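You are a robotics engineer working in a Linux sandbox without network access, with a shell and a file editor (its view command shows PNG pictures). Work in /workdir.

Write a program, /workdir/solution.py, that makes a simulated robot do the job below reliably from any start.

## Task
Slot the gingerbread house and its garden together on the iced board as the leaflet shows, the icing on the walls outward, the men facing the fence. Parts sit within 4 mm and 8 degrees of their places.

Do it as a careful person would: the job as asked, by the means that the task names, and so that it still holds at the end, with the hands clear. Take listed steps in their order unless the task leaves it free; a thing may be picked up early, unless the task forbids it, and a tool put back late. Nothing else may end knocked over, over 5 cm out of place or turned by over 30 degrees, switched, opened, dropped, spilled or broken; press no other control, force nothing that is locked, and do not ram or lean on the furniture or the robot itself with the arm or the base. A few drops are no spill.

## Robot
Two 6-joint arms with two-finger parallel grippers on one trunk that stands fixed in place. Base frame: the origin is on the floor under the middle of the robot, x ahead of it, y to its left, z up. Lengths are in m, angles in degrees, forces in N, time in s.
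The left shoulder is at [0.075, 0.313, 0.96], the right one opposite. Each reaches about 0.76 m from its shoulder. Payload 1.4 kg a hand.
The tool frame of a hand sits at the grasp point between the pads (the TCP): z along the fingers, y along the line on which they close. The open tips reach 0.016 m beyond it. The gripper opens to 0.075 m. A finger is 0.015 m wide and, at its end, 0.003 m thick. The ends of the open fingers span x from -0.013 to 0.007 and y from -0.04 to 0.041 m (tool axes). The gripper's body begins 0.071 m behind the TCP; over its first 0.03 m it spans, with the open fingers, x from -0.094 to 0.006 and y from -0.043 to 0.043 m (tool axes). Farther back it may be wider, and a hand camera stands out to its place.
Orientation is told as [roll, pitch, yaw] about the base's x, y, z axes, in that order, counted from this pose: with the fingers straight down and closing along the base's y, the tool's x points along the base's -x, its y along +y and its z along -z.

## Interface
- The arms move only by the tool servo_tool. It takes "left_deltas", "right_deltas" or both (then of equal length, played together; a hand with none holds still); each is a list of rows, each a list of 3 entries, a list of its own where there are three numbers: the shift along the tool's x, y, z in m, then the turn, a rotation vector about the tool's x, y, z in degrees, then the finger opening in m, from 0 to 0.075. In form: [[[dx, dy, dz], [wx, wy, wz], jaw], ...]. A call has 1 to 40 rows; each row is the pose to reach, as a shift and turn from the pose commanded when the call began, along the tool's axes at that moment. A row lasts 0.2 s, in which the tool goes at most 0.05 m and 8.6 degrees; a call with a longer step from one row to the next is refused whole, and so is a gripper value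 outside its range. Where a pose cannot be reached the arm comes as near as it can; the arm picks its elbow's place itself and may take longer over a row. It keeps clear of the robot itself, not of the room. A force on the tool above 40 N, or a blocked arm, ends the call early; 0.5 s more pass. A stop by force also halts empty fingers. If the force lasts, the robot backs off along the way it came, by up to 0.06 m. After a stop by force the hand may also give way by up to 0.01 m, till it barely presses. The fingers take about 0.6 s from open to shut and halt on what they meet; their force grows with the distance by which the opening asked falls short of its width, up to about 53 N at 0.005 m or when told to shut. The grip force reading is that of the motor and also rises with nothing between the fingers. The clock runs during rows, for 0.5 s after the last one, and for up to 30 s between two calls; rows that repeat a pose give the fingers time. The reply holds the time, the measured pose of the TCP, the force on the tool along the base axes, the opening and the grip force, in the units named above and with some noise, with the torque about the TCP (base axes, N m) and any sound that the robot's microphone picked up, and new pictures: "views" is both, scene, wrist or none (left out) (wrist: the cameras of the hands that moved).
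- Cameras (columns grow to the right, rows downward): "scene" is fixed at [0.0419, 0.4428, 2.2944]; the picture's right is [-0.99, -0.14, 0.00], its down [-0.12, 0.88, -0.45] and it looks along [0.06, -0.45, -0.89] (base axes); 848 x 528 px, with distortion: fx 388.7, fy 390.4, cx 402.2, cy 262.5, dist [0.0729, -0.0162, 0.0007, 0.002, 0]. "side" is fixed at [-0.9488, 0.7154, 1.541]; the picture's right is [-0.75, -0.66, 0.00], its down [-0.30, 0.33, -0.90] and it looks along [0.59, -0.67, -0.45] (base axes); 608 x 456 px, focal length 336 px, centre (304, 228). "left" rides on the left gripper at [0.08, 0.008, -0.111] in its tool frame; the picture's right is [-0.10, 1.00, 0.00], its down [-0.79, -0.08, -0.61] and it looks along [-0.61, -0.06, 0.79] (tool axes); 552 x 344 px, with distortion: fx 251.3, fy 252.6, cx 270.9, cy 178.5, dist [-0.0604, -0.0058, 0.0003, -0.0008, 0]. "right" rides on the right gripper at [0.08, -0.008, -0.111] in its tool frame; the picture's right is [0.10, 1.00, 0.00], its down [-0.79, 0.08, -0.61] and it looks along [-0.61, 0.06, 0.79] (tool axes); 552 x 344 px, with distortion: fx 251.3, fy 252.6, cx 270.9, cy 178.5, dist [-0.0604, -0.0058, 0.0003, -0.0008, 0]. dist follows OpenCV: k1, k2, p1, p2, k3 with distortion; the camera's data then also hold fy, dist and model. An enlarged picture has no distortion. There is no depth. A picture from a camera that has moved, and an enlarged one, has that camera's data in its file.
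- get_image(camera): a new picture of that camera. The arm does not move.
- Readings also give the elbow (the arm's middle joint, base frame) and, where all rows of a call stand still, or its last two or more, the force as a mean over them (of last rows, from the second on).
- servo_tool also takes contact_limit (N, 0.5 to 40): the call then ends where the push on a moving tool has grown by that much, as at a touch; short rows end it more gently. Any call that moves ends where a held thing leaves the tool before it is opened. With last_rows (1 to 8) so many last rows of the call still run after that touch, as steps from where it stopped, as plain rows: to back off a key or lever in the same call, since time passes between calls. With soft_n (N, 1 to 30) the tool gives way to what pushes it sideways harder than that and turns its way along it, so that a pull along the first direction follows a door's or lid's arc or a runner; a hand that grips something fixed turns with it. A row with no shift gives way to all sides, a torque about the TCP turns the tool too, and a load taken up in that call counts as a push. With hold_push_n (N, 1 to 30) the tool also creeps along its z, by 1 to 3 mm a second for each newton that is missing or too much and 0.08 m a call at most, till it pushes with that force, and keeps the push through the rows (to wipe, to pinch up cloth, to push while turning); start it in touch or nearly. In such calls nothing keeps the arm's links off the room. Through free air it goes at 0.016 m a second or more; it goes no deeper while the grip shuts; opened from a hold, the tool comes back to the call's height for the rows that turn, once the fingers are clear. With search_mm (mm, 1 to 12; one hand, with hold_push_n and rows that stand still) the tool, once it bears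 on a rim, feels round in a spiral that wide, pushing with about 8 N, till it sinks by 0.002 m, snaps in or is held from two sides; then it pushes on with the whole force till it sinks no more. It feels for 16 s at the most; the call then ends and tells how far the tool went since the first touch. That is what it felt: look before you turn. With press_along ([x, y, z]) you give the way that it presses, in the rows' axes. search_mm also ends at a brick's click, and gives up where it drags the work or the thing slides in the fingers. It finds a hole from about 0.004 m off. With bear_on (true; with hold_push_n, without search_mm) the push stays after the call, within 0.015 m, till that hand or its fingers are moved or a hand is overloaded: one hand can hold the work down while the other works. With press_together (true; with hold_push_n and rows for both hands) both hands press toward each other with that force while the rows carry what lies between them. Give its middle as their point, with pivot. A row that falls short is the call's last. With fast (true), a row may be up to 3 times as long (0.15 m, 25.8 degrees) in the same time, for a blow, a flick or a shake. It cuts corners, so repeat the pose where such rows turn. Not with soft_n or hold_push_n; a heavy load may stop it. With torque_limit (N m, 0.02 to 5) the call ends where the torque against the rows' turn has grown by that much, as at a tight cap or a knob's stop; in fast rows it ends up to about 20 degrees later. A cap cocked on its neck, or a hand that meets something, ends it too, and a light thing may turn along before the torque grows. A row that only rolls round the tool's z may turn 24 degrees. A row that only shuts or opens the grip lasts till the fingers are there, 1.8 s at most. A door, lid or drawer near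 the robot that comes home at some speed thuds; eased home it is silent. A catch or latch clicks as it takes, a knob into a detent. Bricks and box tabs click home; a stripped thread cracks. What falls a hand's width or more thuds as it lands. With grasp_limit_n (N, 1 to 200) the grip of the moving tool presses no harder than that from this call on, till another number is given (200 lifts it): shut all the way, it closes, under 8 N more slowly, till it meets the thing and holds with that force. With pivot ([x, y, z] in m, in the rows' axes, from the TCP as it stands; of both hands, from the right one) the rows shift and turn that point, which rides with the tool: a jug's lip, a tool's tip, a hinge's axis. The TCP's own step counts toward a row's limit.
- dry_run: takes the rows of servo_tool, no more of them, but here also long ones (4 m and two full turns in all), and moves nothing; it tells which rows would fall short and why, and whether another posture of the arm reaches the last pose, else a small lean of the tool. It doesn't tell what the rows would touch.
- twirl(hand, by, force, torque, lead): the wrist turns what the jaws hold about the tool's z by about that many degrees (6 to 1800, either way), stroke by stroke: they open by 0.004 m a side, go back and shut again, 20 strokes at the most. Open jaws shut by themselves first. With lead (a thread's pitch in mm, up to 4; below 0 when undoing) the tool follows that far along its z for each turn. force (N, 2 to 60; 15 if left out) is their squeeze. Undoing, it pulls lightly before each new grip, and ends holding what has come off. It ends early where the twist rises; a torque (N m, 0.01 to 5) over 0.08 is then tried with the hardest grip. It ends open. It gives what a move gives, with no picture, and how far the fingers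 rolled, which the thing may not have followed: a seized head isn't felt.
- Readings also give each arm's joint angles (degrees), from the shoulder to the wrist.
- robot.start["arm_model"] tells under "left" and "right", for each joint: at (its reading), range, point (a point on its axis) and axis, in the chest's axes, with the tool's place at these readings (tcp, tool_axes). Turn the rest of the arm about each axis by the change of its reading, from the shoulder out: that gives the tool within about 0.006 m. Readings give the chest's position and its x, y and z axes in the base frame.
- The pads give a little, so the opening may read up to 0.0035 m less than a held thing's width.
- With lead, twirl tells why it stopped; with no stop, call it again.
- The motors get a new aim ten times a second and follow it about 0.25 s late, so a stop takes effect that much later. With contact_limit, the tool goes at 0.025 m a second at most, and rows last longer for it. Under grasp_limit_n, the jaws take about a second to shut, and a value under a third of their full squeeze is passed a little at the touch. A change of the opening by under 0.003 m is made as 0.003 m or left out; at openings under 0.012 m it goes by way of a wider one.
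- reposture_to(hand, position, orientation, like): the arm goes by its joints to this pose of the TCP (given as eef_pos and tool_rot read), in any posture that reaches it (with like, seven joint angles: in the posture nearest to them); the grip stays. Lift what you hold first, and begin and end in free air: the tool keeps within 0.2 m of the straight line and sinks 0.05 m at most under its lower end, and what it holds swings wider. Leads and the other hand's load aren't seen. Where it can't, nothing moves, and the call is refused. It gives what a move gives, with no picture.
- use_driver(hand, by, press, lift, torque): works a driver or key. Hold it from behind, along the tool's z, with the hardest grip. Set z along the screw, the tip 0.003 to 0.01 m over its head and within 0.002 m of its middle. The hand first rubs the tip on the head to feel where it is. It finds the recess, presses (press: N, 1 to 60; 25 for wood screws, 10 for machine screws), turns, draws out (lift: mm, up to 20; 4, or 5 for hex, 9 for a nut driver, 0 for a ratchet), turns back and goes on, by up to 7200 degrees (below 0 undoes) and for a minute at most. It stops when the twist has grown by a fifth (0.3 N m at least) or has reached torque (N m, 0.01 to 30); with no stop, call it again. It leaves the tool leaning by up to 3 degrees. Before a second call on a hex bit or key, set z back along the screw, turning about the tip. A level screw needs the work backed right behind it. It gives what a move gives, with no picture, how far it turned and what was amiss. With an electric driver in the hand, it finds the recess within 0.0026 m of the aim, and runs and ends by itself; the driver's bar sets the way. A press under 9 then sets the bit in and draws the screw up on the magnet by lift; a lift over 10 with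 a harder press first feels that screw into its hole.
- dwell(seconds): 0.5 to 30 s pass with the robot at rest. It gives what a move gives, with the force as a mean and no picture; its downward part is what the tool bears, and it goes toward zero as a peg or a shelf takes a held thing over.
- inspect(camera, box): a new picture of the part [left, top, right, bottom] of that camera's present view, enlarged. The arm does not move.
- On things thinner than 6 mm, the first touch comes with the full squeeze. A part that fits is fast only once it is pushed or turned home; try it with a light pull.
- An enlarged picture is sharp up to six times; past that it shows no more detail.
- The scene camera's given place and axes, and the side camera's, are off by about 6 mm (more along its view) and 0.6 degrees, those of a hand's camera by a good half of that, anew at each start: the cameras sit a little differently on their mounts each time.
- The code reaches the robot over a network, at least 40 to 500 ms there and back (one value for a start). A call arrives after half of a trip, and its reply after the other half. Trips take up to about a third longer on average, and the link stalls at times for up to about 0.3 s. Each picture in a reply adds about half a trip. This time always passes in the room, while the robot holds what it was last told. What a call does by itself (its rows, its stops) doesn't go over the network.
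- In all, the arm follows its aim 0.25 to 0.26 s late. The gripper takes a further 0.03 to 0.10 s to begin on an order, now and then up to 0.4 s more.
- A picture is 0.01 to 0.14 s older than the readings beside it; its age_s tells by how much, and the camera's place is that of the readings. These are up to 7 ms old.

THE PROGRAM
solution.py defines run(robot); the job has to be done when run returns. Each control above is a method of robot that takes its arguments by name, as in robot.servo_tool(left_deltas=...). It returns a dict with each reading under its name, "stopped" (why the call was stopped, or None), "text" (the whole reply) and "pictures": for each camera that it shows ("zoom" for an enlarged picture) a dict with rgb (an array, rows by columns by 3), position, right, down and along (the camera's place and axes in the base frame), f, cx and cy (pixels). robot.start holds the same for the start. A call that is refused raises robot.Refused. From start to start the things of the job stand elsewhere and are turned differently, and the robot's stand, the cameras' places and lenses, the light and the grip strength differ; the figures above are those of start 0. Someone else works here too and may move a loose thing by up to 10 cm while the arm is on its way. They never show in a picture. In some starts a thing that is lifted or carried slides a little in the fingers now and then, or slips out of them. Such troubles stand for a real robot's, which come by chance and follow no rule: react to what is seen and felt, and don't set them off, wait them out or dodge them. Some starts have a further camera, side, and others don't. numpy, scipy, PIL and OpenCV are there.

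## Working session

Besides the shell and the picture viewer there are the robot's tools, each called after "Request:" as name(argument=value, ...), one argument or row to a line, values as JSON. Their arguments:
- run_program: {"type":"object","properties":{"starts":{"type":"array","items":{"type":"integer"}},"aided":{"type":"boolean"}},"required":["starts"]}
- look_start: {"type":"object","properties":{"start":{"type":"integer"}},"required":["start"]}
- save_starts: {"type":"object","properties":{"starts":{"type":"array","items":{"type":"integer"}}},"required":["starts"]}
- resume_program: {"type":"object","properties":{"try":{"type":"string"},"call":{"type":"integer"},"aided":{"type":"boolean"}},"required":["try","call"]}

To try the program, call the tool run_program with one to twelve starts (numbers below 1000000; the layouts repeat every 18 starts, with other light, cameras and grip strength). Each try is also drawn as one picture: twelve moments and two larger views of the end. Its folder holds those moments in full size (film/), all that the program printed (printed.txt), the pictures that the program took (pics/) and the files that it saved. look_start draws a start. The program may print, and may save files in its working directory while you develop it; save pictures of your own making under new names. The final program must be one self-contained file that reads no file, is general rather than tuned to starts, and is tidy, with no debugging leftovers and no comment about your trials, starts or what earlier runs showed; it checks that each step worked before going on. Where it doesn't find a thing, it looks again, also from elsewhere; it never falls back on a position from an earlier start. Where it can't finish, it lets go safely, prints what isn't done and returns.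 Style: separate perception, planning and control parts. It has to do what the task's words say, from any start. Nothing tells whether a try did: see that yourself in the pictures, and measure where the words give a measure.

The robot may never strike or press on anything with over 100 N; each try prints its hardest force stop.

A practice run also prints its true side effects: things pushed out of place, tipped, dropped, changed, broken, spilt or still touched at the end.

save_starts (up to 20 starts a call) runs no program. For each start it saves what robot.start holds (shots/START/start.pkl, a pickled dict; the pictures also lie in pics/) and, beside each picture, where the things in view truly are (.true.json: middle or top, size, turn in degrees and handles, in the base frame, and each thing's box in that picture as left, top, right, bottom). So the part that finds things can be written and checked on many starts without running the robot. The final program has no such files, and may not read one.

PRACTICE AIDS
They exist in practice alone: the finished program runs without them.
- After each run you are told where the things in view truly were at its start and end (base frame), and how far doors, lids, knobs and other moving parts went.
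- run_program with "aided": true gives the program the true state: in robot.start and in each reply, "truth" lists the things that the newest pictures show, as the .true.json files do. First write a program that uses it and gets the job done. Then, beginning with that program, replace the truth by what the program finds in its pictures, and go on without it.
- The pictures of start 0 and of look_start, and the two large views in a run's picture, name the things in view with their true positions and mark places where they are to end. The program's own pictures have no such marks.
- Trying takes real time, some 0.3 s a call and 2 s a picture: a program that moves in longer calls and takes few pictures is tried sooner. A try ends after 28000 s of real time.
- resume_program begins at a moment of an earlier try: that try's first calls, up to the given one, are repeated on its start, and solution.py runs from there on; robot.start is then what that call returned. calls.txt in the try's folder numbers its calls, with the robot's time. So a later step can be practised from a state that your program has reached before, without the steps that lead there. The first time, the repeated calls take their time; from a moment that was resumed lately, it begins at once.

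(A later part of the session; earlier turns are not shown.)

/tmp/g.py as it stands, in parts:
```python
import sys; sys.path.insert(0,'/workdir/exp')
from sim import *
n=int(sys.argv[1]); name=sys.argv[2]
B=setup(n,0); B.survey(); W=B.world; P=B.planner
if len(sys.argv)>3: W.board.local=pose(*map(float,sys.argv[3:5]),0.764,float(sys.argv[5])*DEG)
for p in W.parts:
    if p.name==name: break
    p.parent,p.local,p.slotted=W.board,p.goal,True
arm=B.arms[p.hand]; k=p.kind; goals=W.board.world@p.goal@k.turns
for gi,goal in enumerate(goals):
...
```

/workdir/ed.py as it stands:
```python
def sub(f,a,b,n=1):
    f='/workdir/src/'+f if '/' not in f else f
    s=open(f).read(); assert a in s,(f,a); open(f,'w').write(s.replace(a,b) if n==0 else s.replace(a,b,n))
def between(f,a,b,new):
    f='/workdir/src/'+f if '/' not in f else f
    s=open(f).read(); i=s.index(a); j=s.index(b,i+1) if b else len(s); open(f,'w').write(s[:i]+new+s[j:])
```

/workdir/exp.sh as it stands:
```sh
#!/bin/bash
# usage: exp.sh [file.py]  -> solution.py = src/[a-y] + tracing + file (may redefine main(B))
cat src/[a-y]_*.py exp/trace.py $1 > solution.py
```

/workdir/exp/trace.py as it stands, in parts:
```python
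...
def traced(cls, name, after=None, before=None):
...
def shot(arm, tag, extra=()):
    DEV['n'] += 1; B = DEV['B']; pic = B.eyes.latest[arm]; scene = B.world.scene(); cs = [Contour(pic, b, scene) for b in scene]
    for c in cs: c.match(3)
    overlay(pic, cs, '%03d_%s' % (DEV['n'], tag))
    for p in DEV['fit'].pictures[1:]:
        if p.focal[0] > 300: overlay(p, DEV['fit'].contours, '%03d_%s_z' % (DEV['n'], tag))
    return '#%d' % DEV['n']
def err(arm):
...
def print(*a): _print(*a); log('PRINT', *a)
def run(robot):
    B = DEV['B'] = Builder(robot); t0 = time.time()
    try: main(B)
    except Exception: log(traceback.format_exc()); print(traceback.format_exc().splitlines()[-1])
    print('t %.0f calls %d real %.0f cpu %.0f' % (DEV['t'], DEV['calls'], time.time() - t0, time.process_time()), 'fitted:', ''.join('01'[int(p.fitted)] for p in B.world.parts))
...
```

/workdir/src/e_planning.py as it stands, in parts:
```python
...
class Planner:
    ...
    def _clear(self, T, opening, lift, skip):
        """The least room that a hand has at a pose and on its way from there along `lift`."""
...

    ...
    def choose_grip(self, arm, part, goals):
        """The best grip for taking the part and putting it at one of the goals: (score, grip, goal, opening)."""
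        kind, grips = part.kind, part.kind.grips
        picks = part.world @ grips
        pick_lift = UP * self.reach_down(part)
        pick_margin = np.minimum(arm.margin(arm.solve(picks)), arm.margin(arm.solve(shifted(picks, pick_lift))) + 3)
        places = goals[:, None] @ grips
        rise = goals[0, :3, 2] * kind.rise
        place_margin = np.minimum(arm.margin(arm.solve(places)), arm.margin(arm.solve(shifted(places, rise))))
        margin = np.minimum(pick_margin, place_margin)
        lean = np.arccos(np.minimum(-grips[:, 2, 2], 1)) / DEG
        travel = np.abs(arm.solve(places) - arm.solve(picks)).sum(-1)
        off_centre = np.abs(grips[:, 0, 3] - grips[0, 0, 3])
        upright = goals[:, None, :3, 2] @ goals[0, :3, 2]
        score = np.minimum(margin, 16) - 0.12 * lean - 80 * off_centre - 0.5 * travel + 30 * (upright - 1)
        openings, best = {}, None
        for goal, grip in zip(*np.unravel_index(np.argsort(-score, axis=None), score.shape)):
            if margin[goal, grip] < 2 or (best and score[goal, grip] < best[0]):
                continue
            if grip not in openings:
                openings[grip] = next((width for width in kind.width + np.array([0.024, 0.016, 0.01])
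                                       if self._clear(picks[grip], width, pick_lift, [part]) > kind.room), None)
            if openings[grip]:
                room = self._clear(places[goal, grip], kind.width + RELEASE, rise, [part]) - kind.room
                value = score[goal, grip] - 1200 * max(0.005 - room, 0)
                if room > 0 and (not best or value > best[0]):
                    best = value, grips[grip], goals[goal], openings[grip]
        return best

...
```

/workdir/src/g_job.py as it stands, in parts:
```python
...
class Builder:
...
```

```bash
cd /workdir && ls runs/020_start14/pics | sed -n 6,16p | tr '\n' ' '; cat > exp/snap.py <<'EOF'
# ---------- development snapshots ----------
def snap_objects(B):
    W = B.world; A = list(B.arms.values())
    return [W, W.estimator, *W.slabs, *W.parts, *A, *(x for a in A for x in (a.tool, a.camera, a.hold))]
SNAP_KEYS = 'front back unseen state covariance local parent found fitted slotted lay_at offsets residual play lag motors command jaw squeeze load way_out opening hand'.split()
def snap_take(B):
    O = snap_objects(B); ids = {id(o): i for i, o in enumerate(O)}
    enc = lambda v: ('ref', ids[id(v)]) if id(v) in ids else ('arr', v.tolist()) if isinstance(v, np.ndarray) else ('val', v if v is None or isinstance(v, (str, bool)) else float(v))
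    return dict(o=[{k: enc(v) for k, v in vars(o).items() if k in SNAP_KEYS} for o in O], bal=[b.tolist() for b in B.eyes.balance.values()])
def snap_put(B, s):
    O = snap_objects(B)
    for o, d in zip(O, s['o']):
        for k, (t, v) in d.items(): setattr(o, k, O[v] if t == 'ref' else np.array(v) if t == 'arr' else v)
    for a, b in zip(B.arms.values(), s['bal']): B.eyes.balance[a] = np.array(b)
EOF
python - <<'EOF'
from ed import *
sub('/workdir/exp.sh','exp/trace.py $1','exp/snap.py exp/trace.py $1')
sub('/workdir/exp/trace.py',"def run(robot):\n    B = DEV['B'] = Builder(robot); t0 = time.time()\n","""SN = open('snaps.pkl', 'wb')
class Counted:
    def __init__(s, r): s.r, s.n, s.start, s.Refused = r, 0, r.start, r.Refused
    def __getattr__(s, name):
        def f(**k):
            s.n += 1; r = getattr(s.r, name)(**k)
            if name in ('get_image', 'inspect'): DEV['pic'] = s.n; snap('pic', call=s.n, cam=k['camera'], zoom=name == 'inspect')
            return r
        return f
def snap(tag, **k): pickle.dump(dict(tag=tag, t=DEV['t'], n=DEV['n'], at=DEV['B'].eyes.robot.n, s=snap_take(DEV['B']), **k), SN); SN.flush()
traced(Builder, 'pick', None, lambda s, arm, part, *a: snap('pick', part=part.name))
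def run(robot):
    robot = Counted(robot); B = DEV['B'] = Builder(robot); t0 = time.time()
""")
sub('/workdir/exp/trace.py',"return '#%d' % DEV['n']","return '#%d@%s' % (DEV['n'], DEV.get('pic'))")
# closed fingers must be clear too
sub('e_planning.py',"""                openings[grip] = next((width for width in kind.width + np.array([0.024, 0.016, 0.01])
                                       if self._clear(picks[grip], width, pick_lift, [part]) > kind.room), None)
""","""                clear = (width for width in kind.width + np.array([0.024, 0.016, 0.01])
                         if all(self._clear(picks[grip], each, pick_lift, [part]) > kind.room
                                for each in (kind.width, width)))
                openings[grip] = next(clear, None)
""")
EOF
python /tmp/g.py 14 door 0.355 -0.018 -81
```

```text
000_scene.png 000_side.json 000_side.png 006_left.json 006_left.png 009_left.json 009_left.png 014_right.json 014_right.png 016_right.json 016_right.png 0 spot [ 0.  0. 52.] hd  1 lean -55 marg [ 6.3  6.3 36.3 36.3] room 6.6 -20.1 [ 64.3  37.  108.2  12.5 141.7  62.4]
0 spot [ 0.  0. 52.] hd  1 lean -50 marg [11.8 11.8 40.2 39.6] room 14.4 -19.9 [ 62.7  36.5 106.1  16.8 136.7  62.8]
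0 spot [ 0.  0. 52.] hd  1 lean -45 marg [16.5 16.5 39.  38.3] room 22.0 -18.2 [ 61.   36.4 103.8  20.9 131.6  62.7]
0 spot [ 0.  0. 52.] hd  1 lean -40 marg [20.7 20.7 37.7 37. ] room 23.6 -15.2 [ 59.2  36.6 101.2  24.8 126.7  62.5]
0 spot [ 0.  0. 52.] hd  1 lean -35 marg [24.5 24.5 36.4 35.5] room 23.2 -10.9 [ 57.5  37.2  98.5  28.7 121.7  62. ]
0 spot [ 0.  0. 52.] hd  1 lean -30 marg [28.  28.  34.9 34. ] room 22.9 -1.9 [ 55.7  38.2  95.5  32.5 116.9  61.3]
0 spot [ 0.  0. 52.] hd  1 lean -25 marg [31.2 31.2 33.2 32.3] room 22.8 -3.4 [ 53.9  39.5  92.2  36.3 112.1  60.5]
0 spot [ 0.  0. 52.] hd  1 lean -20 marg [34.2 34.2 31.5 30.5] room 22.8 -3.2 [ 52.1  41.1  88.7  40.2 107.4  59.6]
0 spot [ 0.  0. 52.] hd  1 lean -15 marg [37.  37.  29.5 28.5] room 22.9 -3.3 [ 50.4  43.1  84.8  44.3 102.9  58.5]
0 spot [ 0.  0. 52.] hd  1 lean -10 marg [39.8 39.8 27.5 26.4] room 23.1 -2.9 [48.8 45.5 80.7 48.5 98.4 57.4]
0 spot [ 0.  0. 52.] hd  1 lean  -5 marg [42.5 42.5 25.2 24.2] room 23.5 -3.3 [47.2 48.2 76.2 52.9 94.2 56.1]
0 spot [ 0.  0. 52.] hd  1 lean   0 marg [45.1 45.1 22.7 21.7] room 24.0 -3.2 [45.7 51.2 71.3 57.5 90.  54.7]
0 spot [ 0.  0. 52.] hd  1 lean   5 marg [47.7 46.5 20.  18.9] room 23.5 -2.8 [44.3 54.7 65.8 62.5 86.  53.2]
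0 spot [ 0.  0. 52.] hd  1 lean  10 marg [47.9 45.1 17.  15.8] room 23.1 -3.4 [42.9 58.7 59.7 67.8 82.1 51.5]
0 spot [ 0.  0. 52.] hd  1 lean  15 marg [47.  43.4 13.4 10.4] room 19.6 -3.1 [41.7 63.2 52.6 73.8 78.4 49.7]
0 spot [ 0.  0. 52.] hd  1 lean  20 marg [45.9 41.4  7.4  3.5] room 15.2 -3.2 [40.6 68.6 44.  80.6 74.9 47.8]
0 spot [ 0.  0. 52.] hd -1 lean -15 marg [18.7 18.7 -3.6 -3.6] room 22.9 -2.8 [  50.3   47.6   76.8   63.4   77.1 -121.6]
0 spot [ 0.  0. 52.] hd -1 lean -10 marg [21.9 21.9 -1.4 -1.4] room 23.1 -2.5 [  52.    45.1   81.3   58.5   81.3 -119.4]
0 spot [ 0.  0. 52.] hd -1 lean  -5 marg [24.9 24.9  0.7  0.7] room 23.5 -2.5 [  53.8   43.1   85.4   53.8   85.6 -117.3]
0 spot [ 0.  0. 52.] hd -1 lean   0 marg [27.8 27.8  2.5  2.5] room 24.0 -1.4 [  55.5   41.5   89.    49.5   90.  -115.5]
0 spot [ 0.  0. 52.] hd -1 lean   5 marg [30.7 30.7  4.2  4.2] room 23.5 0.5 [  57.3   40.2   92.4   45.4   94.6 -113.8]
0 spot [ 0.  0. 52.] hd -1 lean  10 marg [33.5 33.5  5.8  5.8] room 23.1 1.8 [  59.1   39.4   95.3   41.5   99.3 -112.2]
0 spot [ 0.  0. 52.] hd -1 lean  15 marg [36.3 36.3  7.2  7.2] room 22.8 3.0 [  60.9   39.    98.    37.7  104.1 -110.8]
0 spot [ 0.  0. 52.] hd -1 lean  20 marg [39.1 39.1  8.5  8.5] room 22.7 3.6 [  62.6   39.   100.3   34.2  108.9 -109.5]
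0 spot [ 0.  0. 52.] hd -1 lean  25 marg [42.  42.   9.6  9.6] room 20.6 3.8 [  64.2   39.3  102.4   30.7  113.9 -108.4]
0 spot [ 0.  0. 52.] hd -1 lean  30 marg [44.9 44.9 10.5 10.5] room 17.0 4.0 [  65.8   40.   104.1   27.3  118.8 -107.5]
0 spot [ 0.  0. 52.] hd -1 lean  35 marg [48.1 47.6 11.3 11.3] room 10.1 3.1 [  67.2   41.   105.5   24.   123.8 -106.7]
0 spot [ 0.  0. 52.] hd -1 lean  40 marg [48.  46.  11.9 11.9] room 2.0 2.3 [  68.5   42.3  106.7   20.7  128.9 -106.1]
0 spot [ 0.  0. 52.] hd -1 lean  45 marg [46.3 44.  12.2 12.2] room -3.5 -5.9 [  69.7   43.9  107.7   17.3  133.9 -105.8]
0 spot [ 0.  0. 52.] hd -1 lean  50 marg [42.3 41.3 12.2 12.2] room -3.5 -17.2 [  70.7   45.8  108.4   13.8  138.9 -105.8]
0 spot [ 0.  0. 52.] hd -1 lean  55 marg [38.6 38.  11.8 11.8] room -3.5 -30.7 [  71.5   47.9  108.9   10.   143.9 -106.2]
0 spot [-5.  0. 52.] hd  1 lean -55 marg [ 4.8  4.8 36.  36. ] room 7.7 -25.1 [ 65.   36.9 108.4  13.3 142.   63.5]
0 spot [-5.  0. 52.] hd  1 lean -50 marg [10.3 10.3 40.3 39.7] room 18.0 -24.8 [ 63.4  36.4 106.3  17.5 136.9  63.7]
0 spot [-5.  0. 52.] hd  1 lean -45 marg [15.2 15.2 39.2 38.5] room 24.2 -23.2 [ 61.7  36.2 104.1  21.4 131.9  63.6]
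0 spot [-5.  0. 52.] hd  1 lean -40 marg [19.5 19.5 37.9 37.2] room 23.6 -20.2 [ 59.9  36.4 101.6  25.2 126.8  63.2]
0 spot [-5.  0. 52.] hd  1 lean -35 marg [23.3 23.3 36.6 35.8] room 23.2 -12.4 [ 58.1  36.9  99.   28.9 121.9  62.7]
0 spot [-5.  0. 52.] hd  1 lean -30 marg [26.8 26.8 35.1 34.3] room 22.9 -3.3 [ 56.3  37.8  96.   32.6 117.   62. ]
0 spot [-5.  0. 52.] hd  1 lean -25 marg [30.1 30.1 33.6 32.6] room 22.8 -2.2 [ 54.5  39.1  92.9  36.3 112.2  61.2]
0 spot [-5.  0. 52.] hd  1 lean -20 marg [33.1 33.1 31.8 30.9] room 22.8 -3.0 [ 52.7  40.7  89.4  40.1 107.5  60.2]
0 spot [-5.  0. 52.] hd  1 lean -15 marg [36. 36. 30. 29.] room 22.9 -3.5 [ 51.   42.6  85.7  44.  103.   59.1]
0 spot [-5.  0. 52.] hd  1 lean -10 marg [38.8 38.8 28.  26.9] room 23.1 -3.0 [49.3 44.9 81.7 48.1 98.5 57.9]
0 spot [-5.  0. 52.] hd  1 lean  -5 marg [41.5 41.5 25.8 24.7] room 23.5 -3.3 [47.7 47.5 77.3 52.4 94.2 56.6]
0 spot [-5.  0. 52.] hd  1 lean   0 marg [44.2 44.2 23.4 22.3] room 23.9 -2.5 [46.2 50.5 72.5 56.9 90.  55.2]
0 spot [-5.  0. 52.] hd  1 lean   5 marg [46.9 46.7 20.8 19.7] room 23.5 -3.1 [44.8 53.9 67.3 61.7 86.  53.7]
0 spot [-5.  0. 52.] hd  1 lean  10 marg [48.2 45.4 17.8 16.7] room 23.1 -3.5 [43.4 57.8 61.4 66.9 82.1 52. ]
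0 spot [-5.  0. 52.] hd  1 lean  15 marg [47.3 43.8 14.5 11.6] room 22.6 -3.4 [42.2 62.1 54.7 72.7 78.4 50.2]
0 spot [-5.  0. 52.] hd  1 lean  20 marg [46.3 41.9  8.8  5.1] room 18.3 -3.5 [41.  67.2 46.8 79.2 74.8 48.3]
0 spot [-5.  0. 52.] hd  1 lean  25 marg [45.  39.7  0.9 -3.1] room 13.0 -3.0 [40.  73.7 36.2 87.1 71.4 46.2]
0 spot [-5.  0. 52.] hd -1 lean -15 marg [19.7 19.7 -3.  -3. ] room 22.9 -3.1 [  50.9   47.    77.9   62.8   77.1 -121. ]
0 spot [-5.  0. 52.] hd -1 lean -10 marg [22.9 22.9 -0.8 -0.8] room 23.1 -1.3 [  52.6   44.6   82.3   58.    81.2 -118.8]
0 spot [-5.  0. 52.] hd -1 lean  -5 marg [25.9 25.9  1.3  1.3] room 23.4 1.1 [  54.4   42.6   86.2   53.4   85.5 -116.7]
0 spot [-5.  0. 52.] hd -1 lean   0 marg [28.8 28.8  3.2  3.2] room 23.8 3.6 [  56.2   41.    89.8   49.2   90.  -114.8]
0 spot [-5.  0. 52.] hd -1 lean   5 marg [31.6 31.6  4.9  4.9] room 23.5 5.1 [  58.    39.9   93.    45.1   94.6 -113.1]
0 spot [-5.  0. 52.] hd -1 lean  10 marg [34.5 34.5  6.5  6.5] room 23.1 5.8 [  59.8   39.1   95.9   41.3   99.3 -111.5]
0 spot [-5.  0. 52.] hd -1 lean  15 marg [37.3 37.3  7.9  7.9] room 22.8 5.8 [  61.5   38.7   98.5   37.7  104.1 -110.1]
0 spot [-5.  0. 52.] hd -1 lean  20 marg [40.1 40.1  9.2  9.2] room 21.3 5.8 [  63.2   38.7  100.7   34.2  109.  -108.8]
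0 spot [-5.  0. 52.] hd -1 lean  25 marg [43.  43.  10.3 10.3] room 18.5 5.7 [  64.9   39.1  102.7   30.9  114.  -107.7]
0 spot [-5.  0. 52.] hd -1 lean  30 marg [46.  46.  11.3 11.3] room 14.6 5.7 [  66.5   39.8  104.3   27.6  118.9 -106.7]
0 spot [-5.  0. 52.] hd -1 lean  35 marg [48.6 46.8 12.2 12.2] room 11.1 5.7 [  67.9   40.9  105.7   24.4  124.  -105.8]
0 spot [-5.  0. 52.] hd -1 lean  40 marg [47.7 45.1 12.8 12.8] room 5.6 -0.7 [  69.2   42.3  106.8   21.2  129.  -105.2]
0 spot [-5.  0. 52.] hd -1 lean  45 marg [46.6 42.9 13.2 13.2] room -2.0 -10.8 [  70.4   43.9  107.7   18.   134.  -104.8]
0 spot [-5.  0. 52.] hd -1 lean  50 marg [42.7 40.2 13.3 13.3] room -3.5 -17.2 [  71.4   45.8  108.3   14.7  139.1 -104.7]
0 spot [-5.  0. 52.] hd -1 lean  55 marg [39.  36.8 13.  13. ] room -3.5 -33.7 [  72.3   47.9  108.8   11.1  144.1 -105. ]
0 spot [ 5.  0. 52.] hd  1 lean -55 marg [ 7.8  7.8 36.6 36.6] room 2.5 -15.2 [ 63.6  37.1 108.1  11.7 141.4  61.4]
0 spot [ 5.  0. 52.] hd  1 lean -50 marg [13.2 13.2 40.1 39.4] room 10.4 -14.9 [ 62.   36.7 105.9  16.2 136.4  61.8]
0 spot [ 5.  0. 52.] hd  1 lean -45 marg [17.9 17.9 38.9 38.2] room 18.7 -13.3 [ 60.3  36.6 103.5  20.5 131.4  61.9]
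0 spot [ 5.  0. 52.] hd  1 lean -40 marg [22.  22.  37.5 36.8] room 23.6 -10.3 [ 58.6  36.9 100.8  24.5 126.5  61.7]
0 spot [ 5.  0. 52.] hd  1 lean -35 marg [25.7 25.7 36.1 35.3] room 23.2 -6.0 [ 56.8  37.5  98.   28.5 121.6  61.3]
0 spot [ 5.  0. 52.] hd  1 lean -30 marg [29.1 29.1 34.6 33.7] room 22.9 -3.5 [ 55.   38.5  94.9  32.4 116.7  60.7]
0 spot [ 5.  0. 52.] hd  1 lean -25 marg [32.3 32.3 32.9 31.9] room 22.8 -3.1 [ 53.3  39.9  91.5  36.4 112.   59.9]
0 spot [ 5.  0. 52.] hd  1 lean -20 marg [35.2 35.2 31.1 30.1] room 22.8 -3.4 [ 51.6  41.6  87.9  40.4 107.3  59. ]
0 spot [ 5.  0. 52.] hd  1 lean -15 marg [38.  38.  29.1 28.1] room 22.9 -3.3 [ 49.9  43.6  83.9  44.5 102.8  58. ]
0 spot [ 5.  0. 52.] hd  1 lean -10 marg [40.8 40.8 27.  25.9] room 23.1 -3.5 [48.2 46.  79.7 48.9 98.4 56.8]
0 spot [ 5.  0. 52.] hd  1 lean  -5 marg [43.4 43.4 24.6 23.6] room 23.5 -3.2 [46.7 48.8 75.  53.4 94.1 55.6]
0 spot [ 5.  0. 52.] hd  1 lean   0 marg [46.  46.  22.1 21. ] room 24.0 -3.3 [45.2 52.  69.9 58.1 90.  54.2]
0 spot [ 5.  0. 52.] hd  1 lean   5 marg [48.5 46.3 19.3 18.1] room 23.5 -3.5 [43.8 55.5 64.3 63.2 86.  52.7]
0 spot [ 5.  0. 52.] hd  1 lean  10 marg [47.6 44.7 16.1 14.9] room 20.4 -3.3 [42.5 59.6 57.9 68.8 82.2 51.1]
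0 spot [ 5.  0. 52.] hd  1 lean  15 marg [46.7 42.9 12.3  9.2] room 16.7 -3.4 [41.3 64.3 50.4 75.  78.5 49.3]
0 spot [ 5.  0. 52.] hd  1 lean  20 marg [45.6 40.9  5.8  1.8] room 13.0 -3.4 [40.2 70.1 41.  82.2 75.  47.4]
0 spot [ 5.  0. 52.] hd -1 lean -15 marg [17.7 17.7 -4.1 -4.1] room 22.9 -3.0 [  49.7   48.2   75.6   64.1   77.2 -122.1]
0 spot [ 5.  0. 52.] hd -1 lean -10 marg [20.9 20.9 -1.9 -1.9] room 23.1 -2.8 [  51.4   45.7   80.3   59.    81.3 -119.9]
0 spot [ 5.  0. 52.] hd -1 lean  -5 marg [23.9 23.9  0.1  0.1] room 23.5 -2.5 [  53.2   43.6   84.5   54.3   85.6 -117.9]
0 spot [ 5.  0. 52.] hd -1 lean   0 marg [26.8 26.8  1.9  1.9] room 24.0 -2.5 [  54.9   41.9   88.3   49.8   90.  -116.1]
0 spot [ 5.  0. 52.] hd -1 lean   5 marg [29.7 29.7  3.6  3.6] room 23.5 -2.5 [  56.7   40.6   91.7   45.6   94.6 -114.4]
0 spot [ 5.  0. 52.] hd -1 lean  10 marg [32.5 32.5  5.1  5.1] room 23.1 -1.5 [  58.5   39.8   94.8   41.6   99.2 -112.9]
0 spot [ 5.  0. 52.] hd -1 lean  15 marg [35.3 35.3  6.5  6.5] room 22.8 -0.5 [  60.2   39.3   97.5   37.8  104.  -111.5]
0 spot [ 5.  0. 52.] hd -1 lean  20 marg [38.1 38.1  7.8  7.8] room 22.7 1.0 [  61.9   39.2   99.9   34.1  108.9 -110.2]
0 spot [ 5.  0. 52.] hd -1 lean  25 marg [40.9 40.9  8.8  8.8] room 22.7 -0.1 [  63.5   39.5  102.    30.5  113.8 -109.2]
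0 spot [ 5.  0. 52.] hd -1 lean  30 marg [43.9 43.9  9.7  9.7] room 17.7 -1.0 [  65.1   40.1  103.8   27.   118.7 -108.3]
0 spot [ 5.  0. 52.] hd -1 lean  35 marg [47.  47.  10.5 10.5] room 9.5 -1.9 [  66.5   41.1  105.4   23.6  123.7 -107.5]
0 spot [ 5.  0. 52.] hd -1 lean  40 marg [48.4 47.  11.  11. ] room 0.5 -2.7 [  67.8   42.4  106.6   20.1  128.7 -107. ]
0 spot [ 5.  0. 52.] hd -1 lean  45 marg [46.  45.  11.2 11.2] room -3.5 -3.3 [  69.    44.   107.6   16.6  133.8 -106.8]
0 spot [ 5.  0. 52.] hd -1 lean  50 marg [42.  42.  11.1 11.1] room -3.5 -17.2 [  70.    45.8  108.4   12.9  138.8 -106.9]
0 spot [ 5.  0. 52.] hd -1 lean  55 marg [38.2 38.2 10.6 10.6] room -3.5 -25.8 [  70.8   47.9  109.     8.9  143.7 -107.4]
0 spot [-9.  0. 50.] hd  1 lean -55 marg [ 3.7  3.7 35.8 35.8] room 6.2 -29.0 [ 65.6  37.  108.5  13.6 142.2  64.3]
0 spot [-9.  0. 50.] hd  1 lean -50 marg [ 9.2  9.2 40.4 39.8] room 18.3 -28.7 [ 63.9  36.5 106.5  17.7 137.1  64.5]
0 spot [-9.  0. 50.] hd  1 lean -45 marg [14.1 14.1 39.3 38.6] room 22.2 -27.1 [ 62.2  36.3 104.4  21.4 132.   64.3]
0 spot [-9.  0. 50.] hd  1 lean -40 marg [18.5 18.5 38.1 37.4] room 21.6 -24.1 [ 60.4  36.5 102.   25.1 127.   63.9]
0 spot [-9.  0. 50.] hd  1 lean -35 marg [22.4 22.4 36.8 36. ] room 21.2 -14.4 [ 58.6  36.9  99.4  28.7 122.   63.3]
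0 spot [-9.  0. 50.] hd  1 lean -30 marg [25.9 25.9 35.4 34.6] room 20.9 -7.7 [ 56.8  37.8  96.6  32.3 117.1  62.6]
0 spot [-9.  0. 50.] hd  1 lean -25 marg [29.2 29.2 33.9 33. ] room 20.8 -1.0 [ 55.   39.   93.5  35.9 112.3  61.7]
0 spot [-9.  0. 50.] hd  1 lean -20 marg [32.3 32.3 32.2 31.3] room 20.8 -3.3 [ 53.2  40.5  90.2  39.6 107.6  60.7]
0 spot [-9.  0. 50.] hd  1 lean -15 marg [35.2 35.2 30.4 29.4] room 20.9 -2.4 [ 51.4  42.4  86.6  43.5 103.   59.6]
0 spot [-9.  0. 50.] hd  1 lean -10 marg [38.1 38.1 28.4 27.4] room 21.1 -3.0 [49.8 44.7 82.6 47.5 98.5 58.4]
0 spot [-9.  0. 50.] hd  1 lean  -5 marg [40.8 40.8 26.3 25.3] room 20.6 -3.2 [48.1 47.2 78.4 51.7 94.2 57. ]
0 spot [-9.  0. 50.] hd  1 lean   0 marg [43.5 43.5 24.  22.9] room 20.1 -3.2 [46.6 50.2 73.7 56.1 90.  55.6]
0 spot [-9.  0. 50.] hd  1 lean   5 marg [46.1 46.1 21.4 20.4] room 19.8 -3.3 [45.2 53.5 68.6 60.8 85.9 54.1]
0 spot [-9.  0. 50.] hd  1 lean  10 marg [48.5 46.1 18.6 17.5] room 19.7 -2.6 [43.8 57.2 62.9 65.9 82.  52.4]
0 spot [-9.  0. 50.] hd  1 lean  15 marg [47.6 44.5 15.4 12.8] room 19.9 -3.0 [42.5 61.5 56.5 71.5 78.3 50.6]
0 spot [-9.  0. 50.] hd  1 lean  20 marg [46.6 42.7 10.3  6.6] room 17.1 -3.4 [41.4 66.4 48.9 77.7 74.7 48.6]
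0 spot [-9.  0. 50.] hd  1 lean  25 marg [45.5 40.6  2.8 -1. ] room 10.9 -3.4 [40.3 72.4 39.3 85.2 71.3 46.5]
0 spot [-9.  0. 50.] hd -1 lean -20 marg [17.3 17.3 -5.  -5. ] room 20.3 -2.9 [  49.6   49.5   74.1   67.1   73.  -123. ]
0 spot [-9.  0. 50.] hd -1 lean -15 marg [20.5 20.5 -2.5 -2.5] room 19.9 0.3 [  51.3   46.7   78.9   62.    77.  -120.5]
0 spot [-9.  0. 50.] hd -1 lean -10 marg [23.7 23.7 -0.3 -0.3] room 19.7 1.5 [  53.1   44.3   83.2   57.2   81.2 -118.3]
0 spot [-9.  0. 50.] hd -1 lean  -5 marg [26.7 26.7  1.8  1.8] room 19.7 4.7 [  54.8   42.4   87.    52.7   85.5 -116.2]
0 spot [-9.  0. 50.] hd -1 lean   0 marg [29.6 29.6  3.7  3.7] room 19.9 7.6 [  56.7   40.9   90.5   48.6   90.  -114.3]
0 spot [-9.  0. 50.] hd -1 lean   5 marg [32.4 32.4  5.4  5.4] room 20.4 8.8 [  58.5   39.8   93.7   44.6   94.6 -112.6]
0 spot [-9.  0. 50.] hd -1 lean  10 marg [35.3 35.3  7.   7. ] room 21.1 8.2 [  60.3   39.1   96.5   40.9   99.3 -111. ]
0 spot [-9.  0. 50.] hd -1 lean  15 marg [38.1 38.1  8.4  8.4] room 20.4 7.6 [  62.1   38.8   99.    37.3  104.2 -109.6]
0 spot [-9.  0. 50.] hd -1 lean  20 marg [40.9 40.9  9.8  9.8] room 17.4 7.1 [  63.8   38.8  101.1   33.9  109.1 -108.2]
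0 spot [-9.  0. 50.] hd -1 lean  25 marg [43.8 43.8 10.9 10.9] room 14.5 6.8 [  65.5   39.2  103.    30.6  114.  -107.1]
0 spot [-9.  0. 50.] hd -1 lean  30 marg [46.8 46.8 12.  12. ] room 11.9 6.6 [  67.    40.   104.6   27.5  119.  -106. ]
0 spot [-9.  0. 50.] hd -1 lean  35 marg [48.4 46.6 12.8 12.8] room 8.4 6.6 [  68.5   41.1  105.9   24.4  124.1 -105.2]
0 spot [-9.  0. 50.] hd -1 lean  40 marg [47.4 44.8 13.5 13.5] room 5.0 -4.3 [  69.8   42.5  106.9   21.3  129.1 -104.5]
0 spot [-9.  0. 50.] hd -1 lean  45 marg [46.3 42.5 14.  14. ] room -1.0 -14.8 [  71.    44.2  107.7   18.2  134.1 -104. ]
0 spot [-9.  0. 50.] hd -1 lean  50 marg [42.9 39.6 14.2 14.2] room -3.5 -19.2 [  72.    46.1  108.2   15.1  139.2 -103.8]
0 spot [-9.  0. 50.] hd -1 lean  55 marg [39.3 36.2 14.  14. ] room -3.5 -35.7 [  72.9   48.3  108.6   11.7  144.2 -104. ]
< truncated lines 128-186 >
...8] room 23.1 -3.4 [42.9 58.7 59.7 67.8 82.1 51.5]
1 spot [ 0.  0. 52.] hd -1 lean  15 marg [36.3 36.3 13.4 10.4] room 22.8 -3.1 [41.7 63.2 52.6 73.8 78.4 49.7]
1 spot [ 0.  0. 52.] hd -1 lean  20 marg [39.1 39.1  7.4  3.5] room 22.7 -3.2 [40.6 68.6 44.  80.6 74.9 47.8]
1 spot [-5.  0. 52.] hd  1 lean -15 marg [36.  36.  -4.1 -4.1] room 22.9 -3.0 [  49.7   48.2   75.6   64.1   77.2 -122.1]
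1 spot [-5.  0. 52.] hd  1 lean -10 marg [38.8 38.8 -1.9 -1.9] room 23.1 -2.8 [  51.4   45.7   80.3   59.    81.3 -119.9]
1 spot [-5.  0. 52.] hd  1 lean  -5 marg [41.5 41.5  0.1  0.1] room 23.5 -2.5 [  53.2   43.6   84.5   54.3   85.6 -117.9]
1 spot [-5.  0. 52.] hd  1 lean   0 marg [44.2 44.2  1.9  1.9] room 23.9 -2.5 [  54.9   41.9   88.3   49.8   90.  -116.1]
1 spot [-5.  0. 52.] hd  1 lean   5 marg [46.9 46.7  3.6  3.6] room 23.5 -2.5 [  56.7   40.6   91.7   45.6   94.6 -114.4]
1 spot [-5.  0. 52.] hd  1 lean  10 marg [48.2 45.4  5.1  5.1] room 23.1 -1.5 [  58.5   39.8   94.8   41.6   99.2 -112.9]
1 spot [-5.  0. 52.] hd  1 lean  15 marg [47.3 43.8  6.5  6.5] room 22.6 -0.5 [  60.2   39.3   97.5   37.8  104.  -111.5]
1 spot [-5.  0. 52.] hd  1 lean  20 marg [46.3 41.9  7.8  7.8] room 18.3 1.0 [  61.9   39.2   99.9   34.1  108.9 -110.2]
1 spot [-5.  0. 52.] hd  1 lean  25 marg [45.  39.7  8.8  8.8] room 13.0 -0.1 [  63.5   39.5  102.    30.5  113.8 -109.2]
1 spot [-5.  0. 52.] hd  1 lean  30 marg [42.3 37.2  9.7  9.7] room 7.9 -1.0 [  65.1   40.1  103.8   27.   118.7 -108.3]
1 spot [-5.  0. 52.] hd  1 lean  35 marg [39.2 34.4 10.5 10.5] room 4.3 -1.9 [  66.5   41.1  105.4   23.6  123.7 -107.5]
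1 spot [-5.  0. 52.] hd  1 lean  40 marg [35.8 31.2 11.  11. ] room 3.0 -2.7 [  67.8   42.4  106.6   20.1  128.7 -107. ]
1 spot [-5.  0. 52.] hd  1 lean  45 marg [31.9 27.6 11.2 11.2] room 2.5 -3.3 [  69.    44.   107.6   16.6  133.8 -106.8]
1 spot [-5.  0. 52.] hd  1 lean  50 marg [27.7 23.7 11.1 11.1] room 2.5 -17.2 [  70.    45.8  108.4   12.9  138.8 -106.9]
1 spot [-5.  0. 52.] hd  1 lean  55 marg [23.  19.3 10.6 10.6] room 2.5 -25.8 [  70.8   47.9  109.     8.9  143.7 -107.4]
1 spot [-5.  0. 52.] hd -1 lean -55 marg [-14.3 -14.3  36.6  36.6] room 0.7 -15.2 [ 63.6  37.1 108.1  11.7 141.4  61.4]
1 spot [-5.  0. 52.] hd -1 lean -50 marg [-8.8 -8.8 40.1 39.4] room 13.3 -14.9 [ 62.   36.7 105.9  16.2 136.4  61.8]
1 spot [-5.  0. 52.] hd -1 lean -45 marg [-3.8 -3.8 38.9 38.2] room 19.6 -13.3 [ 60.3  36.6 103.5  20.5 131.4  61.9]
1 spot [-5.  0. 52.] hd -1 lean -40 marg [ 0.9  0.9 37.5 36.8] room 23.4 -10.3 [ 58.6  36.9 100.8  24.5 126.5  61.7]
1 spot [-5.  0. 52.] hd -1 lean -35 marg [ 5.2  5.2 36.1 35.3] room 23.2 -6.0 [ 56.8  37.5  98.   28.5 121.6  61.3]
1 spot [-5.  0. 52.] hd -1 lean -30 marg [ 9.2  9.2 34.6 33.7] room 22.9 -3.5 [ 55.   38.5  94.9  32.4 116.7  60.7]
1 spot [-5.  0. 52.] hd -1 lean -25 marg [13.  13.  32.9 31.9] room 22.8 -3.1 [ 53.3  39.9  91.5  36.4 112.   59.9]
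1 spot [-5.  0. 52.] hd -1 lean -20 marg [16.4 16.4 31.1 30.1] room 22.8 -3.4 [ 51.6  41.6  87.9  40.4 107.3  59. ]
1 spot [-5.  0. 52.] hd -1 lean -15 marg [19.7 19.7 29.1 28.1] room 22.9 -3.3 [ 49.9  43.6  83.9  44.5 102.8  58. ]
1 spot [-5.  0. 52.] hd -1 lean -10 marg [22.9 22.9 27.  25.9] room 23.1 -3.5 [48.2 46.  79.7 48.9 98.4 56.8]
1 spot [-5.  0. 52.] hd -1 lean  -5 marg [25.9 25.9 24.6 23.6] room 23.4 -3.2 [46.7 48.8 75.  53.4 94.1 55.6]
1 spot [-5.  0. 52.] hd -1 lean   0 marg [28.8 28.8 22.1 21. ] room 23.8 -3.3 [45.2 52.  69.9 58.1 90.  54.2]
1 spot [-5.  0. 52.] hd -1 lean   5 marg [31.6 31.6 19.3 18.1] room 23.5 -3.5 [43.8 55.5 64.3 63.2 86.  52.7]
1 spot [-5.  0. 52.] hd -1 lean  10 marg [34.5 34.5 16.1 14.9] room 23.1 -3.3 [42.5 59.6 57.9 68.8 82.2 51.1]
1 spot [-5.  0. 52.] hd -1 lean  15 marg [37.3 37.3 12.3  9.2] room 22.8 -3.4 [41.3 64.3 50.4 75.  78.5 49.3]
1 spot [-5.  0. 52.] hd -1 lean  20 marg [40.1 40.1  5.8  1.8] room 21.3 -3.4 [40.2 70.1 41.  82.2 75.  47.4]
1 spot [ 5.  0. 52.] hd  1 lean -15 marg [38. 38. -3. -3.] room 22.9 -3.1 [  50.9   47.    77.9   62.8   77.1 -121. ]
1 spot [ 5.  0. 52.] hd  1 lean -10 marg [40.8 40.8 -0.8 -0.8] room 23.1 -1.3 [  52.6   44.6   82.3   58.    81.2 -118.8]
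1 spot [ 5.  0. 52.] hd  1 lean  -5 marg [43.4 43.4  1.3  1.3] room 23.5 1.1 [  54.4   42.6   86.2   53.4   85.5 -116.7]
1 spot [ 5.  0. 52.] hd  1 lean   0 marg [46.  46.   3.2  3.2] room 24.0 3.6 [  56.2   41.    89.8   49.2   90.  -114.8]
1 spot [ 5.  0. 52.] hd  1 lean   5 marg [48.5 46.3  4.9  4.9] room 23.5 5.1 [  58.    39.9   93.    45.1   94.6 -113.1]
1 spot [ 5.  0. 52.] hd  1 lean  10 marg [47.6 44.7  6.5  6.5] room 20.4 5.8 [  59.8   39.1   95.9   41.3   99.3 -111.5]
1 spot [ 5.  0. 52.] hd  1 lean  15 marg [46.7 42.9  7.9  7.9] room 16.7 5.8 [  61.5   38.7   98.5   37.7  104.1 -110.1]
1 spot [ 5.  0. 52.] hd  1 lean  20 marg [45.6 40.9  9.2  9.2] room 13.0 5.8 [  63.2   38.7  100.7   34.2  109.  -108.8]
1 spot [ 5.  0. 52.] hd  1 lean  25 marg [43.8 38.5 10.3 10.3] room 8.5 5.7 [  64.9   39.1  102.7   30.9  114.  -107.7]
1 spot [ 5.  0. 52.] hd  1 lean  30 marg [40.9 35.8 11.3 11.3] room 4.9 5.7 [  66.5   39.8  104.3   27.6  118.9 -106.7]
1 spot [ 5.  0. 52.] hd  1 lean  35 marg [37.6 32.8 12.2 12.2] room 3.6 5.7 [  67.9   40.9  105.7   24.4  124.  -105.8]
1 spot [ 5.  0. 52.] hd  1 lean  40 marg [34.  29.5 12.8 12.8] room 2.9 -0.7 [  69.2   42.3  106.8   21.2  129.  -105.2]
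1 spot [ 5.  0. 52.] hd  1 lean  45 marg [30.1 25.8 13.2 13.2] room 2.7 -10.8 [  70.4   43.9  107.7   18.   134.  -104.8]
1 spot [ 5.  0. 52.] hd  1 lean  50 marg [25.7 21.8 13.3 13.3] room 2.7 -17.2 [  71.4   45.8  108.3   14.7  139.1 -104.7]
1 spot [ 5.  0. 52.] hd  1 lean  55 marg [20.9 17.3 13.  13. ] room 2.6 -33.7 [  72.3   47.9  108.8   11.1  144.1 -105. ]
1 spot [ 5.  0. 52.] hd -1 lean -50 marg [-10.8 -10.8  40.3  39.7] room 13.3 -24.8 [ 63.4  36.4 106.3  17.5 136.9  63.7]
1 spot [ 5.  0. 52.] hd -1 lean -45 marg [-5.7 -5.7 39.2 38.5] room 21.1 -23.2 [ 61.7  36.2 104.1  21.4 131.9  63.6]
1 spot [ 5.  0. 52.] hd -1 lean -40 marg [-1.1 -1.1 37.9 37.2] room 22.4 -20.2 [ 59.9  36.4 101.6  25.2 126.8  63.2]
1 spot [ 5.  0. 52.] hd -1 lean -35 marg [ 3.2  3.2 36.6 35.8] room 23.2 -12.4 [ 58.1  36.9  99.   28.9 121.9  62.7]
1 spot [ 5.  0. 52.] hd -1 lean -30 marg [ 7.2  7.2 35.1 34.3] room 22.9 -3.3 [ 56.3  37.8  96.   32.6 117.   62. ]
1 spot [ 5.  0. 52.] hd -1 lean -25 marg [10.9 10.9 33.6 32.6] room 22.8 -2.2 [ 54.5  39.1  92.9  36.3 112.2  61.2]
1 spot [ 5.  0. 52.] hd -1 lean -20 marg [14.4 14.4 31.8 30.9] room 22.8 -3.0 [ 52.7  40.7  89.4  40.1 107.5  60.2]
1 spot [ 5.  0. 52.] hd -1 lean -15 marg [17.7 17.7 30.  29. ] room 22.9 -3.5 [ 51.   42.6  85.7  44.  103.   59.1]
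1 spot [ 5.  0. 52.] hd -1 lean -10 marg [20.9 20.9 28.  26.9] room 23.1 -3.0 [49.3 44.9 81.7 48.1 98.5 57.9]
1 spot [ 5.  0. 52.] hd -1 lean  -5 marg [23.9 23.9 25.8 24.7] room 23.5 -3.3 [47.7 47.5 77.3 52.4 94.2 56.6]
1 spot [ 5.  0. 52.] hd -1 lean   0 marg [26.8 26.8 23.4 22.3] room 24.0 -2.5 [46.2 50.5 72.5 56.9 90.  55.2]
1 spot [ 5.  0. 52.] hd -1 lean   5 marg [29.7 29.7 20.8 19.7] room 23.5 -3.1 [44.8 53.9 67.3 61.7 86.  53.7]
1 spot [ 5.  0. 52.] hd -1 lean  10 marg [32.5 32.5 17.8 16.7] room 23.1 -3.5 [43.4 57.8 61.4 66.9 82.1 52. ]
1 spot [ 5.  0. 52.] hd -1 lean  15 marg [35.3 35.3 14.5 11.6] room 22.8 -3.4 [42.2 62.1 54.7 72.7 78.4 50.2]
1 spot [ 5.  0. 52.] hd -1 lean  20 marg [38.1 38.1  8.8  5.1] room 22.7 -3.5 [41.  67.2 46.8 79.2 74.8 48.3]
1 spot [ 5.  0. 52.] hd -1 lean  25 marg [40.9 40.9  0.9 -3.1] room 22.7 -3.0 [40.  73.7 36.2 87.1 71.4 46.2]
1 spot [-9.  0. 50.] hd  1 lean -15 marg [35.2 35.2 -4.6 -4.6] room 20.9 -3.4 [  49.3   48.9   74.8   64.3   77.3 -122.6]
1 spot [-9.  0. 50.] hd  1 lean -10 marg [38.1 38.1 -2.4 -2.4] room 21.1 -2.9 [  51.    46.3   79.6   59.1   81.4 -120.4]
1 spot [-9.  0. 50.] hd  1 lean  -5 marg [40.8 40.8 -0.4 -0.4] room 20.6 -3.1 [  52.7   44.2   83.9   54.3   85.6 -118.4]
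1 spot [-9.  0. 50.] hd  1 lean   0 marg [43.5 43.5  1.4  1.4] room 20.1 -2.5 [  54.4   42.5   87.8   49.8   90.  -116.6]
1 spot [-9.  0. 50.] hd  1 lean   5 marg [46.1 46.1  3.1  3.1] room 19.8 -2.5 [  56.2   41.2   91.3   45.5   94.5 -114.9]
1 spot [-9.  0. 50.] hd  1 lean  10 marg [48.5 46.1  4.6  4.6] room 19.7 -2.5 [  57.9   40.3   94.4   41.4   99.2 -113.4]
1 spot [-9.  0. 50.] hd  1 lean  15 marg [47.6 44.5  6.   6. ] room 19.9 -2.5 [  59.7   39.8   97.2   37.5  104.  -112. ]
1 spot [-9.  0. 50.] hd  1 lean  20 marg [46.6 42.7  7.2  7.2] room 17.1 -3.0 [  61.4   39.6   99.7   33.7  108.8 -110.8]
1 spot [-9.  0. 50.] hd  1 lean  25 marg [45.5 40.6  8.2  8.2] room 10.9 -2.9 [  63.    39.9  101.8   30.1  113.7 -109.8]
1 spot [-9.  0. 50.] hd  1 lean  30 marg [43.3 38.1  9.1  9.1] room 6.4 -3.0 [  64.5   40.5  103.7   26.5  118.6 -108.9]
1 spot [-9.  0. 50.] hd  1 lean  35 marg [40.2 35.3  9.8  9.8] room 2.7 -3.4 [  65.9   41.5  105.2   22.9  123.6 -108.2]
1 spot [-9.  0. 50.] hd  1 lean  40 marg [36.8 32.2 10.2 10.2] room 2.8 -3.4 [  67.2   42.8  106.5   19.4  128.6 -107.8]
1 spot [-9.  0. 50.] hd  1 lean  45 marg [33.  28.7 10.4 10.4] room 2.8 -3.1 [  68.4   44.4  107.6   15.7  133.6 -107.6]
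1 spot [-9.  0. 50.] hd  1 lean  50 marg [28.8 24.8 10.3 10.3] room 2.6 -18.0 [  69.4   46.2  108.4   11.9  138.6 -107.7]
1 spot [-9.  0. 50.] hd  1 lean  55 marg [24.1 20.4  9.6  9.6] room 0.9 -22.8 [  70.2   48.3  109.     7.8  143.6 -108.4]
1 spot [-9.  0. 50.] hd -1 lean -55 marg [-13.6 -13.6  36.8  36.8] room -1.3 -11.2 [ 63.1  37.5 108.1  10.7 141.2  60.6]
1 spot [-9.  0. 50.] hd -1 lean -50 marg [-8.  -8.  40.  39.4] room 11.3 -11.0 [ 61.5  37.1 105.8  15.4 136.2  61.1]
1 spot [-9.  0. 50.] hd -1 lean -45 marg [-2.9 -2.9 38.8 38.1] room 17.2 -9.3 [ 59.8  37.1 103.3  19.8 131.2  61.2]
1 spot [-9.  0. 50.] hd -1 lean -40 marg [ 1.7  1.7 37.4 36.7] room 20.4 -6.3 [ 58.1  37.4 100.6  23.9 126.3  61.1]
1 spot [-9.  0. 50.] hd -1 lean -35 marg [ 6.1  6.1 36.  35.2] room 20.8 -2.5 [ 56.3  38.   97.7  28.  121.4  60.7]
1 spot [-9.  0. 50.] hd -1 lean -30 marg [10.1 10.1 34.4 33.5] room 20.9 -3.4 [ 54.6  39.   94.5  32.  116.6  60.1]
1 spot [-9.  0. 50.] hd -1 lean -25 marg [13.8 13.8 32.7 31.8] room 20.7 -3.5 [ 52.8  40.4  91.1  36.1 111.9  59.4]
1 spot [-9.  0. 50.] hd -1 lean -20 marg [17.3 17.3 30.8 29.9] room 20.3 -3.2 [ 51.1  42.1  87.4  40.2 107.2  58.5]
1 spot [-9.  0. 50.] hd -1 lean -15 marg [20.5 20.5 28.8 27.8] room 19.9 -3.3 [ 49.4  44.2  83.4  44.4 102.7  57.5]
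1 spot [-9.  0. 50.] hd -1 lean -10 marg [23.7 23.7 26.6 25.6] room 19.7 -3.2 [47.8 46.7 79.  48.8 98.4 56.4]
1 spot [-9.  0. 50.] hd -1 lean  -5 marg [26.7 26.7 24.2 23.2] room 19.7 -3.3 [46.3 49.5 74.2 53.4 94.1 55.2]
1 spot [-9.  0. 50.] hd -1 lean   0 marg [29.6 29.6 21.6 20.5] room 19.9 -3.2 [44.8 52.7 69.  58.3 90.  53.8]
1 spot [-9.  0. 50.] hd -1 lean   5 marg [32.4 32.4 18.7 17.6] room 20.4 -3.1 [43.4 56.4 63.2 63.5 86.  52.3]
1 spot [-9.  0. 50.] hd -1 lean  10 marg [35.3 35.3 15.4 14.2] room 21.1 -3.0 [42.1 60.5 56.5 69.2 82.2 50.7]
1 spot [-9.  0. 50.] hd -1 lean  15 marg [38.1 38.1 11.5  8.5] room 20.4 -3.0 [40.9 65.5 48.7 75.6 78.6 48.9]
1 spot [-9.  0. 50.] hd -1 lean  20 marg [40.9 40.9  4.7  0.6] room 17.4 -3.5 [39.8 71.6 38.6 83.3 75.1 47. ]
1 spot [ 9.  0. 50.] hd  1 lean -20 marg [36.1 36.1 -5.  -5. ] room 20.8 -2.9 [  49.6   49.5   74.1   67.1   73.  -123. ]
1 spot [ 9.  0. 50.] hd  1 lean -15 marg [38.8 38.8 -2.5 -2.5] room 20.9 0.3 [  51.3   46.7   78.9   62.    77.  -120.5]
1 spot [ 9.  0. 50.] hd  1 lean -10 marg [41.5 41.5 -0.3 -0.3] room 21.1 1.5 [  53.1   44.3   83.2   57.2   81.2 -118.3]
1 spot [ 9.  0. 50.] hd  1 lean  -5 marg [44.1 44.1  1.8  1.8] room 21.5 4.7 [  54.8   42.4   87.    52.7   85.5 -116.2]
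1 spot [ 9.  0. 50.] hd  1 lean   0 marg [46.7 46.7  3.7  3.7] room 22.0 7.6 [  56.7   40.9   90.5   48.6   90.  -114.3]
1 spot [ 9.  0. 50.] hd  1 lean   5 marg [48.4 46.6  5.4  5.4] room 19.7 8.8 [  58.5   39.8   93.7   44.6   94.6 -112.6]
1 spot [ 9.  0. 50.] hd  1 lean  10 marg [47.5 44.9  7.   7. ] room 16.4 8.2 [  60.3   39.1   96.5   40.9   99.3 -111. ]
1 spot [ 9.  0. 50.] hd  1 lean  15 marg [46.4 43.   8.4  8.4] room 12.8 7.6 [  62.1   38.8   99.    37.3  104.2 -109.6]
1 spot [ 9.  0. 50.] hd  1 lean  20 marg [45.3 40.9  9.8  9.8] room 9.6 7.1 [  63.8   38.8  101.1   33.9  109.1 -108.2]
1 spot [ 9.  0. 50.] hd  1 lean  25 marg [43.6 38.4 10.9 10.9] room 5.8 6.8 [  65.5   39.2  103.    30.6  114.  -107.1]
1 spot [ 9.  0. 50.] hd  1 lean  30 marg [40.7 35.6 12.  12. ] room 2.7 6.6 [  67.    40.   104.6   27.5  119.  -106. ]
1 spot [ 9.  0. 50.] hd  1 lean  35 marg [37.3 32.6 12.8 12.8] room 2.6 6.6 [  68.5   41.1  105.9   24.4  124.1 -105.2]
1 spot [ 9.  0. 50.] hd  1 lean  40 marg [33.6 29.2 13.5 13.5] room 2.6 -4.3 [  69.8   42.5  106.9   21.3  129.1 -104.5]
1 spot [ 9.  0. 50.] hd  1 lean  45 marg [29.6 25.4 14.  14. ] room 2.6 -14.8 [  71.    44.2  107.7   18.2  134.1 -104. ]
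1 spot [ 9.  0. 50.] hd  1 lean  50 marg [25.2 21.3 14.2 14.2] room 2.7 -19.2 [  72.    46.1  108.2   15.1  139.2 -103.8]
1 spot [ 9.  0. 50.] hd  1 lean  55 marg [20.3 16.8 14.  14. ] room 1.8 -35.7 [  72.9   48.3  108.6   11.7  144.2 -104. ]
1 spot [ 9.  0. 50.] hd -1 lean -50 marg [-11.5 -11.5  40.4  39.8] room 11.3 -28.7 [ 63.9  36.5 106.5  17.7 137.1  64.5]
1 spot [ 9.  0. 50.] hd -1 lean -45 marg [-6.5 -6.5 39.3 38.6] room 20.8 -27.1 [ 62.2  36.3 104.4  21.4 132.   64.3]
1 spot [ 9.  0. 50.] hd -1 lean -40 marg [-1.9 -1.9 38.1 37.4] room 21.6 -24.1 [ 60.4  36.5 102.   25.1 127.   63.9]
1 spot [ 9.  0. 50.] hd -1 lean -35 marg [ 2.4  2.4 36.8 36. ] room 21.2 -14.4 [ 58.6  36.9  99.4  28.7 122.   63.3]
1 spot [ 9.  0. 50.] hd -1 lean -30 marg [ 6.4  6.4 35.4 34.6] room 20.9 -7.7 [ 56.8  37.8  96.6  32.3 117.1  62.6]
1 spot [ 9.  0. 50.] hd -1 lean -25 marg [10.1 10.1 33.9 33. ] room 20.8 -1.0 [ 55.   39.   93.5  35.9 112.3  61.7]
1 spot [ 9.  0. 50.] hd -1 lean -20 marg [13.6 13.6 32.2 31.3] room 20.8 -3.3 [ 53.2  40.5  90.2  39.6 107.6  60.7]
1 spot [ 9.  0. 50.] hd -1 lean -15 marg [16.9 16.9 30.4 29.4] room 20.9 -2.4 [ 51.4  42.4  86.6  43.5 103.   59.6]
1 spot [ 9.  0. 50.] hd -1 lean -10 marg [20.1 20.1 28.4 27.4] room 21.1 -3.0 [49.8 44.7 82.6 47.5 98.5 58.4]
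1 spot [ 9.  0. 50.] hd -1 lean  -5 marg [23.1 23.1 26.3 25.3] room 21.5 -3.2 [48.1 47.2 78.4 51.7 94.2 57. ]
1 spot [ 9.  0. 50.] hd -1 lean   0 marg [26.  26.  24.  22.9] room 22.0 -3.2 [46.6 50.2 73.7 56.1 90.  55.6]
1 spot [ 9.  0. 50.] hd -1 lean   5 marg [28.9 28.9 21.4 20.4] room 21.5 -3.3 [45.2 53.5 68.6 60.8 85.9 54.1]
1 spot [ 9.  0. 50.] hd -1 lean  10 marg [31.7 31.7 18.6 17.5] room 21.1 -2.6 [43.8 57.2 62.9 65.9 82.  52.4]
1 spot [ 9.  0. 50.] hd -1 lean  15 marg [34.4 34.4 15.4 12.8] room 20.8 -3.0 [42.5 61.5 56.5 71.5 78.3 50.6]
1 spot [ 9.  0. 50.] hd -1 lean  20 marg [37.2 37.2 10.3  6.6] room 20.7 -3.4 [41.4 66.4 48.9 77.7 74.7 48.6]
1 spot [ 9.  0. 50.] hd -1 lean  25 marg [40.1 40.1  2.8 -1. ] room 20.7 -3.4 [40.3 72.4 39.3 85.2 71.3 46.5]
```

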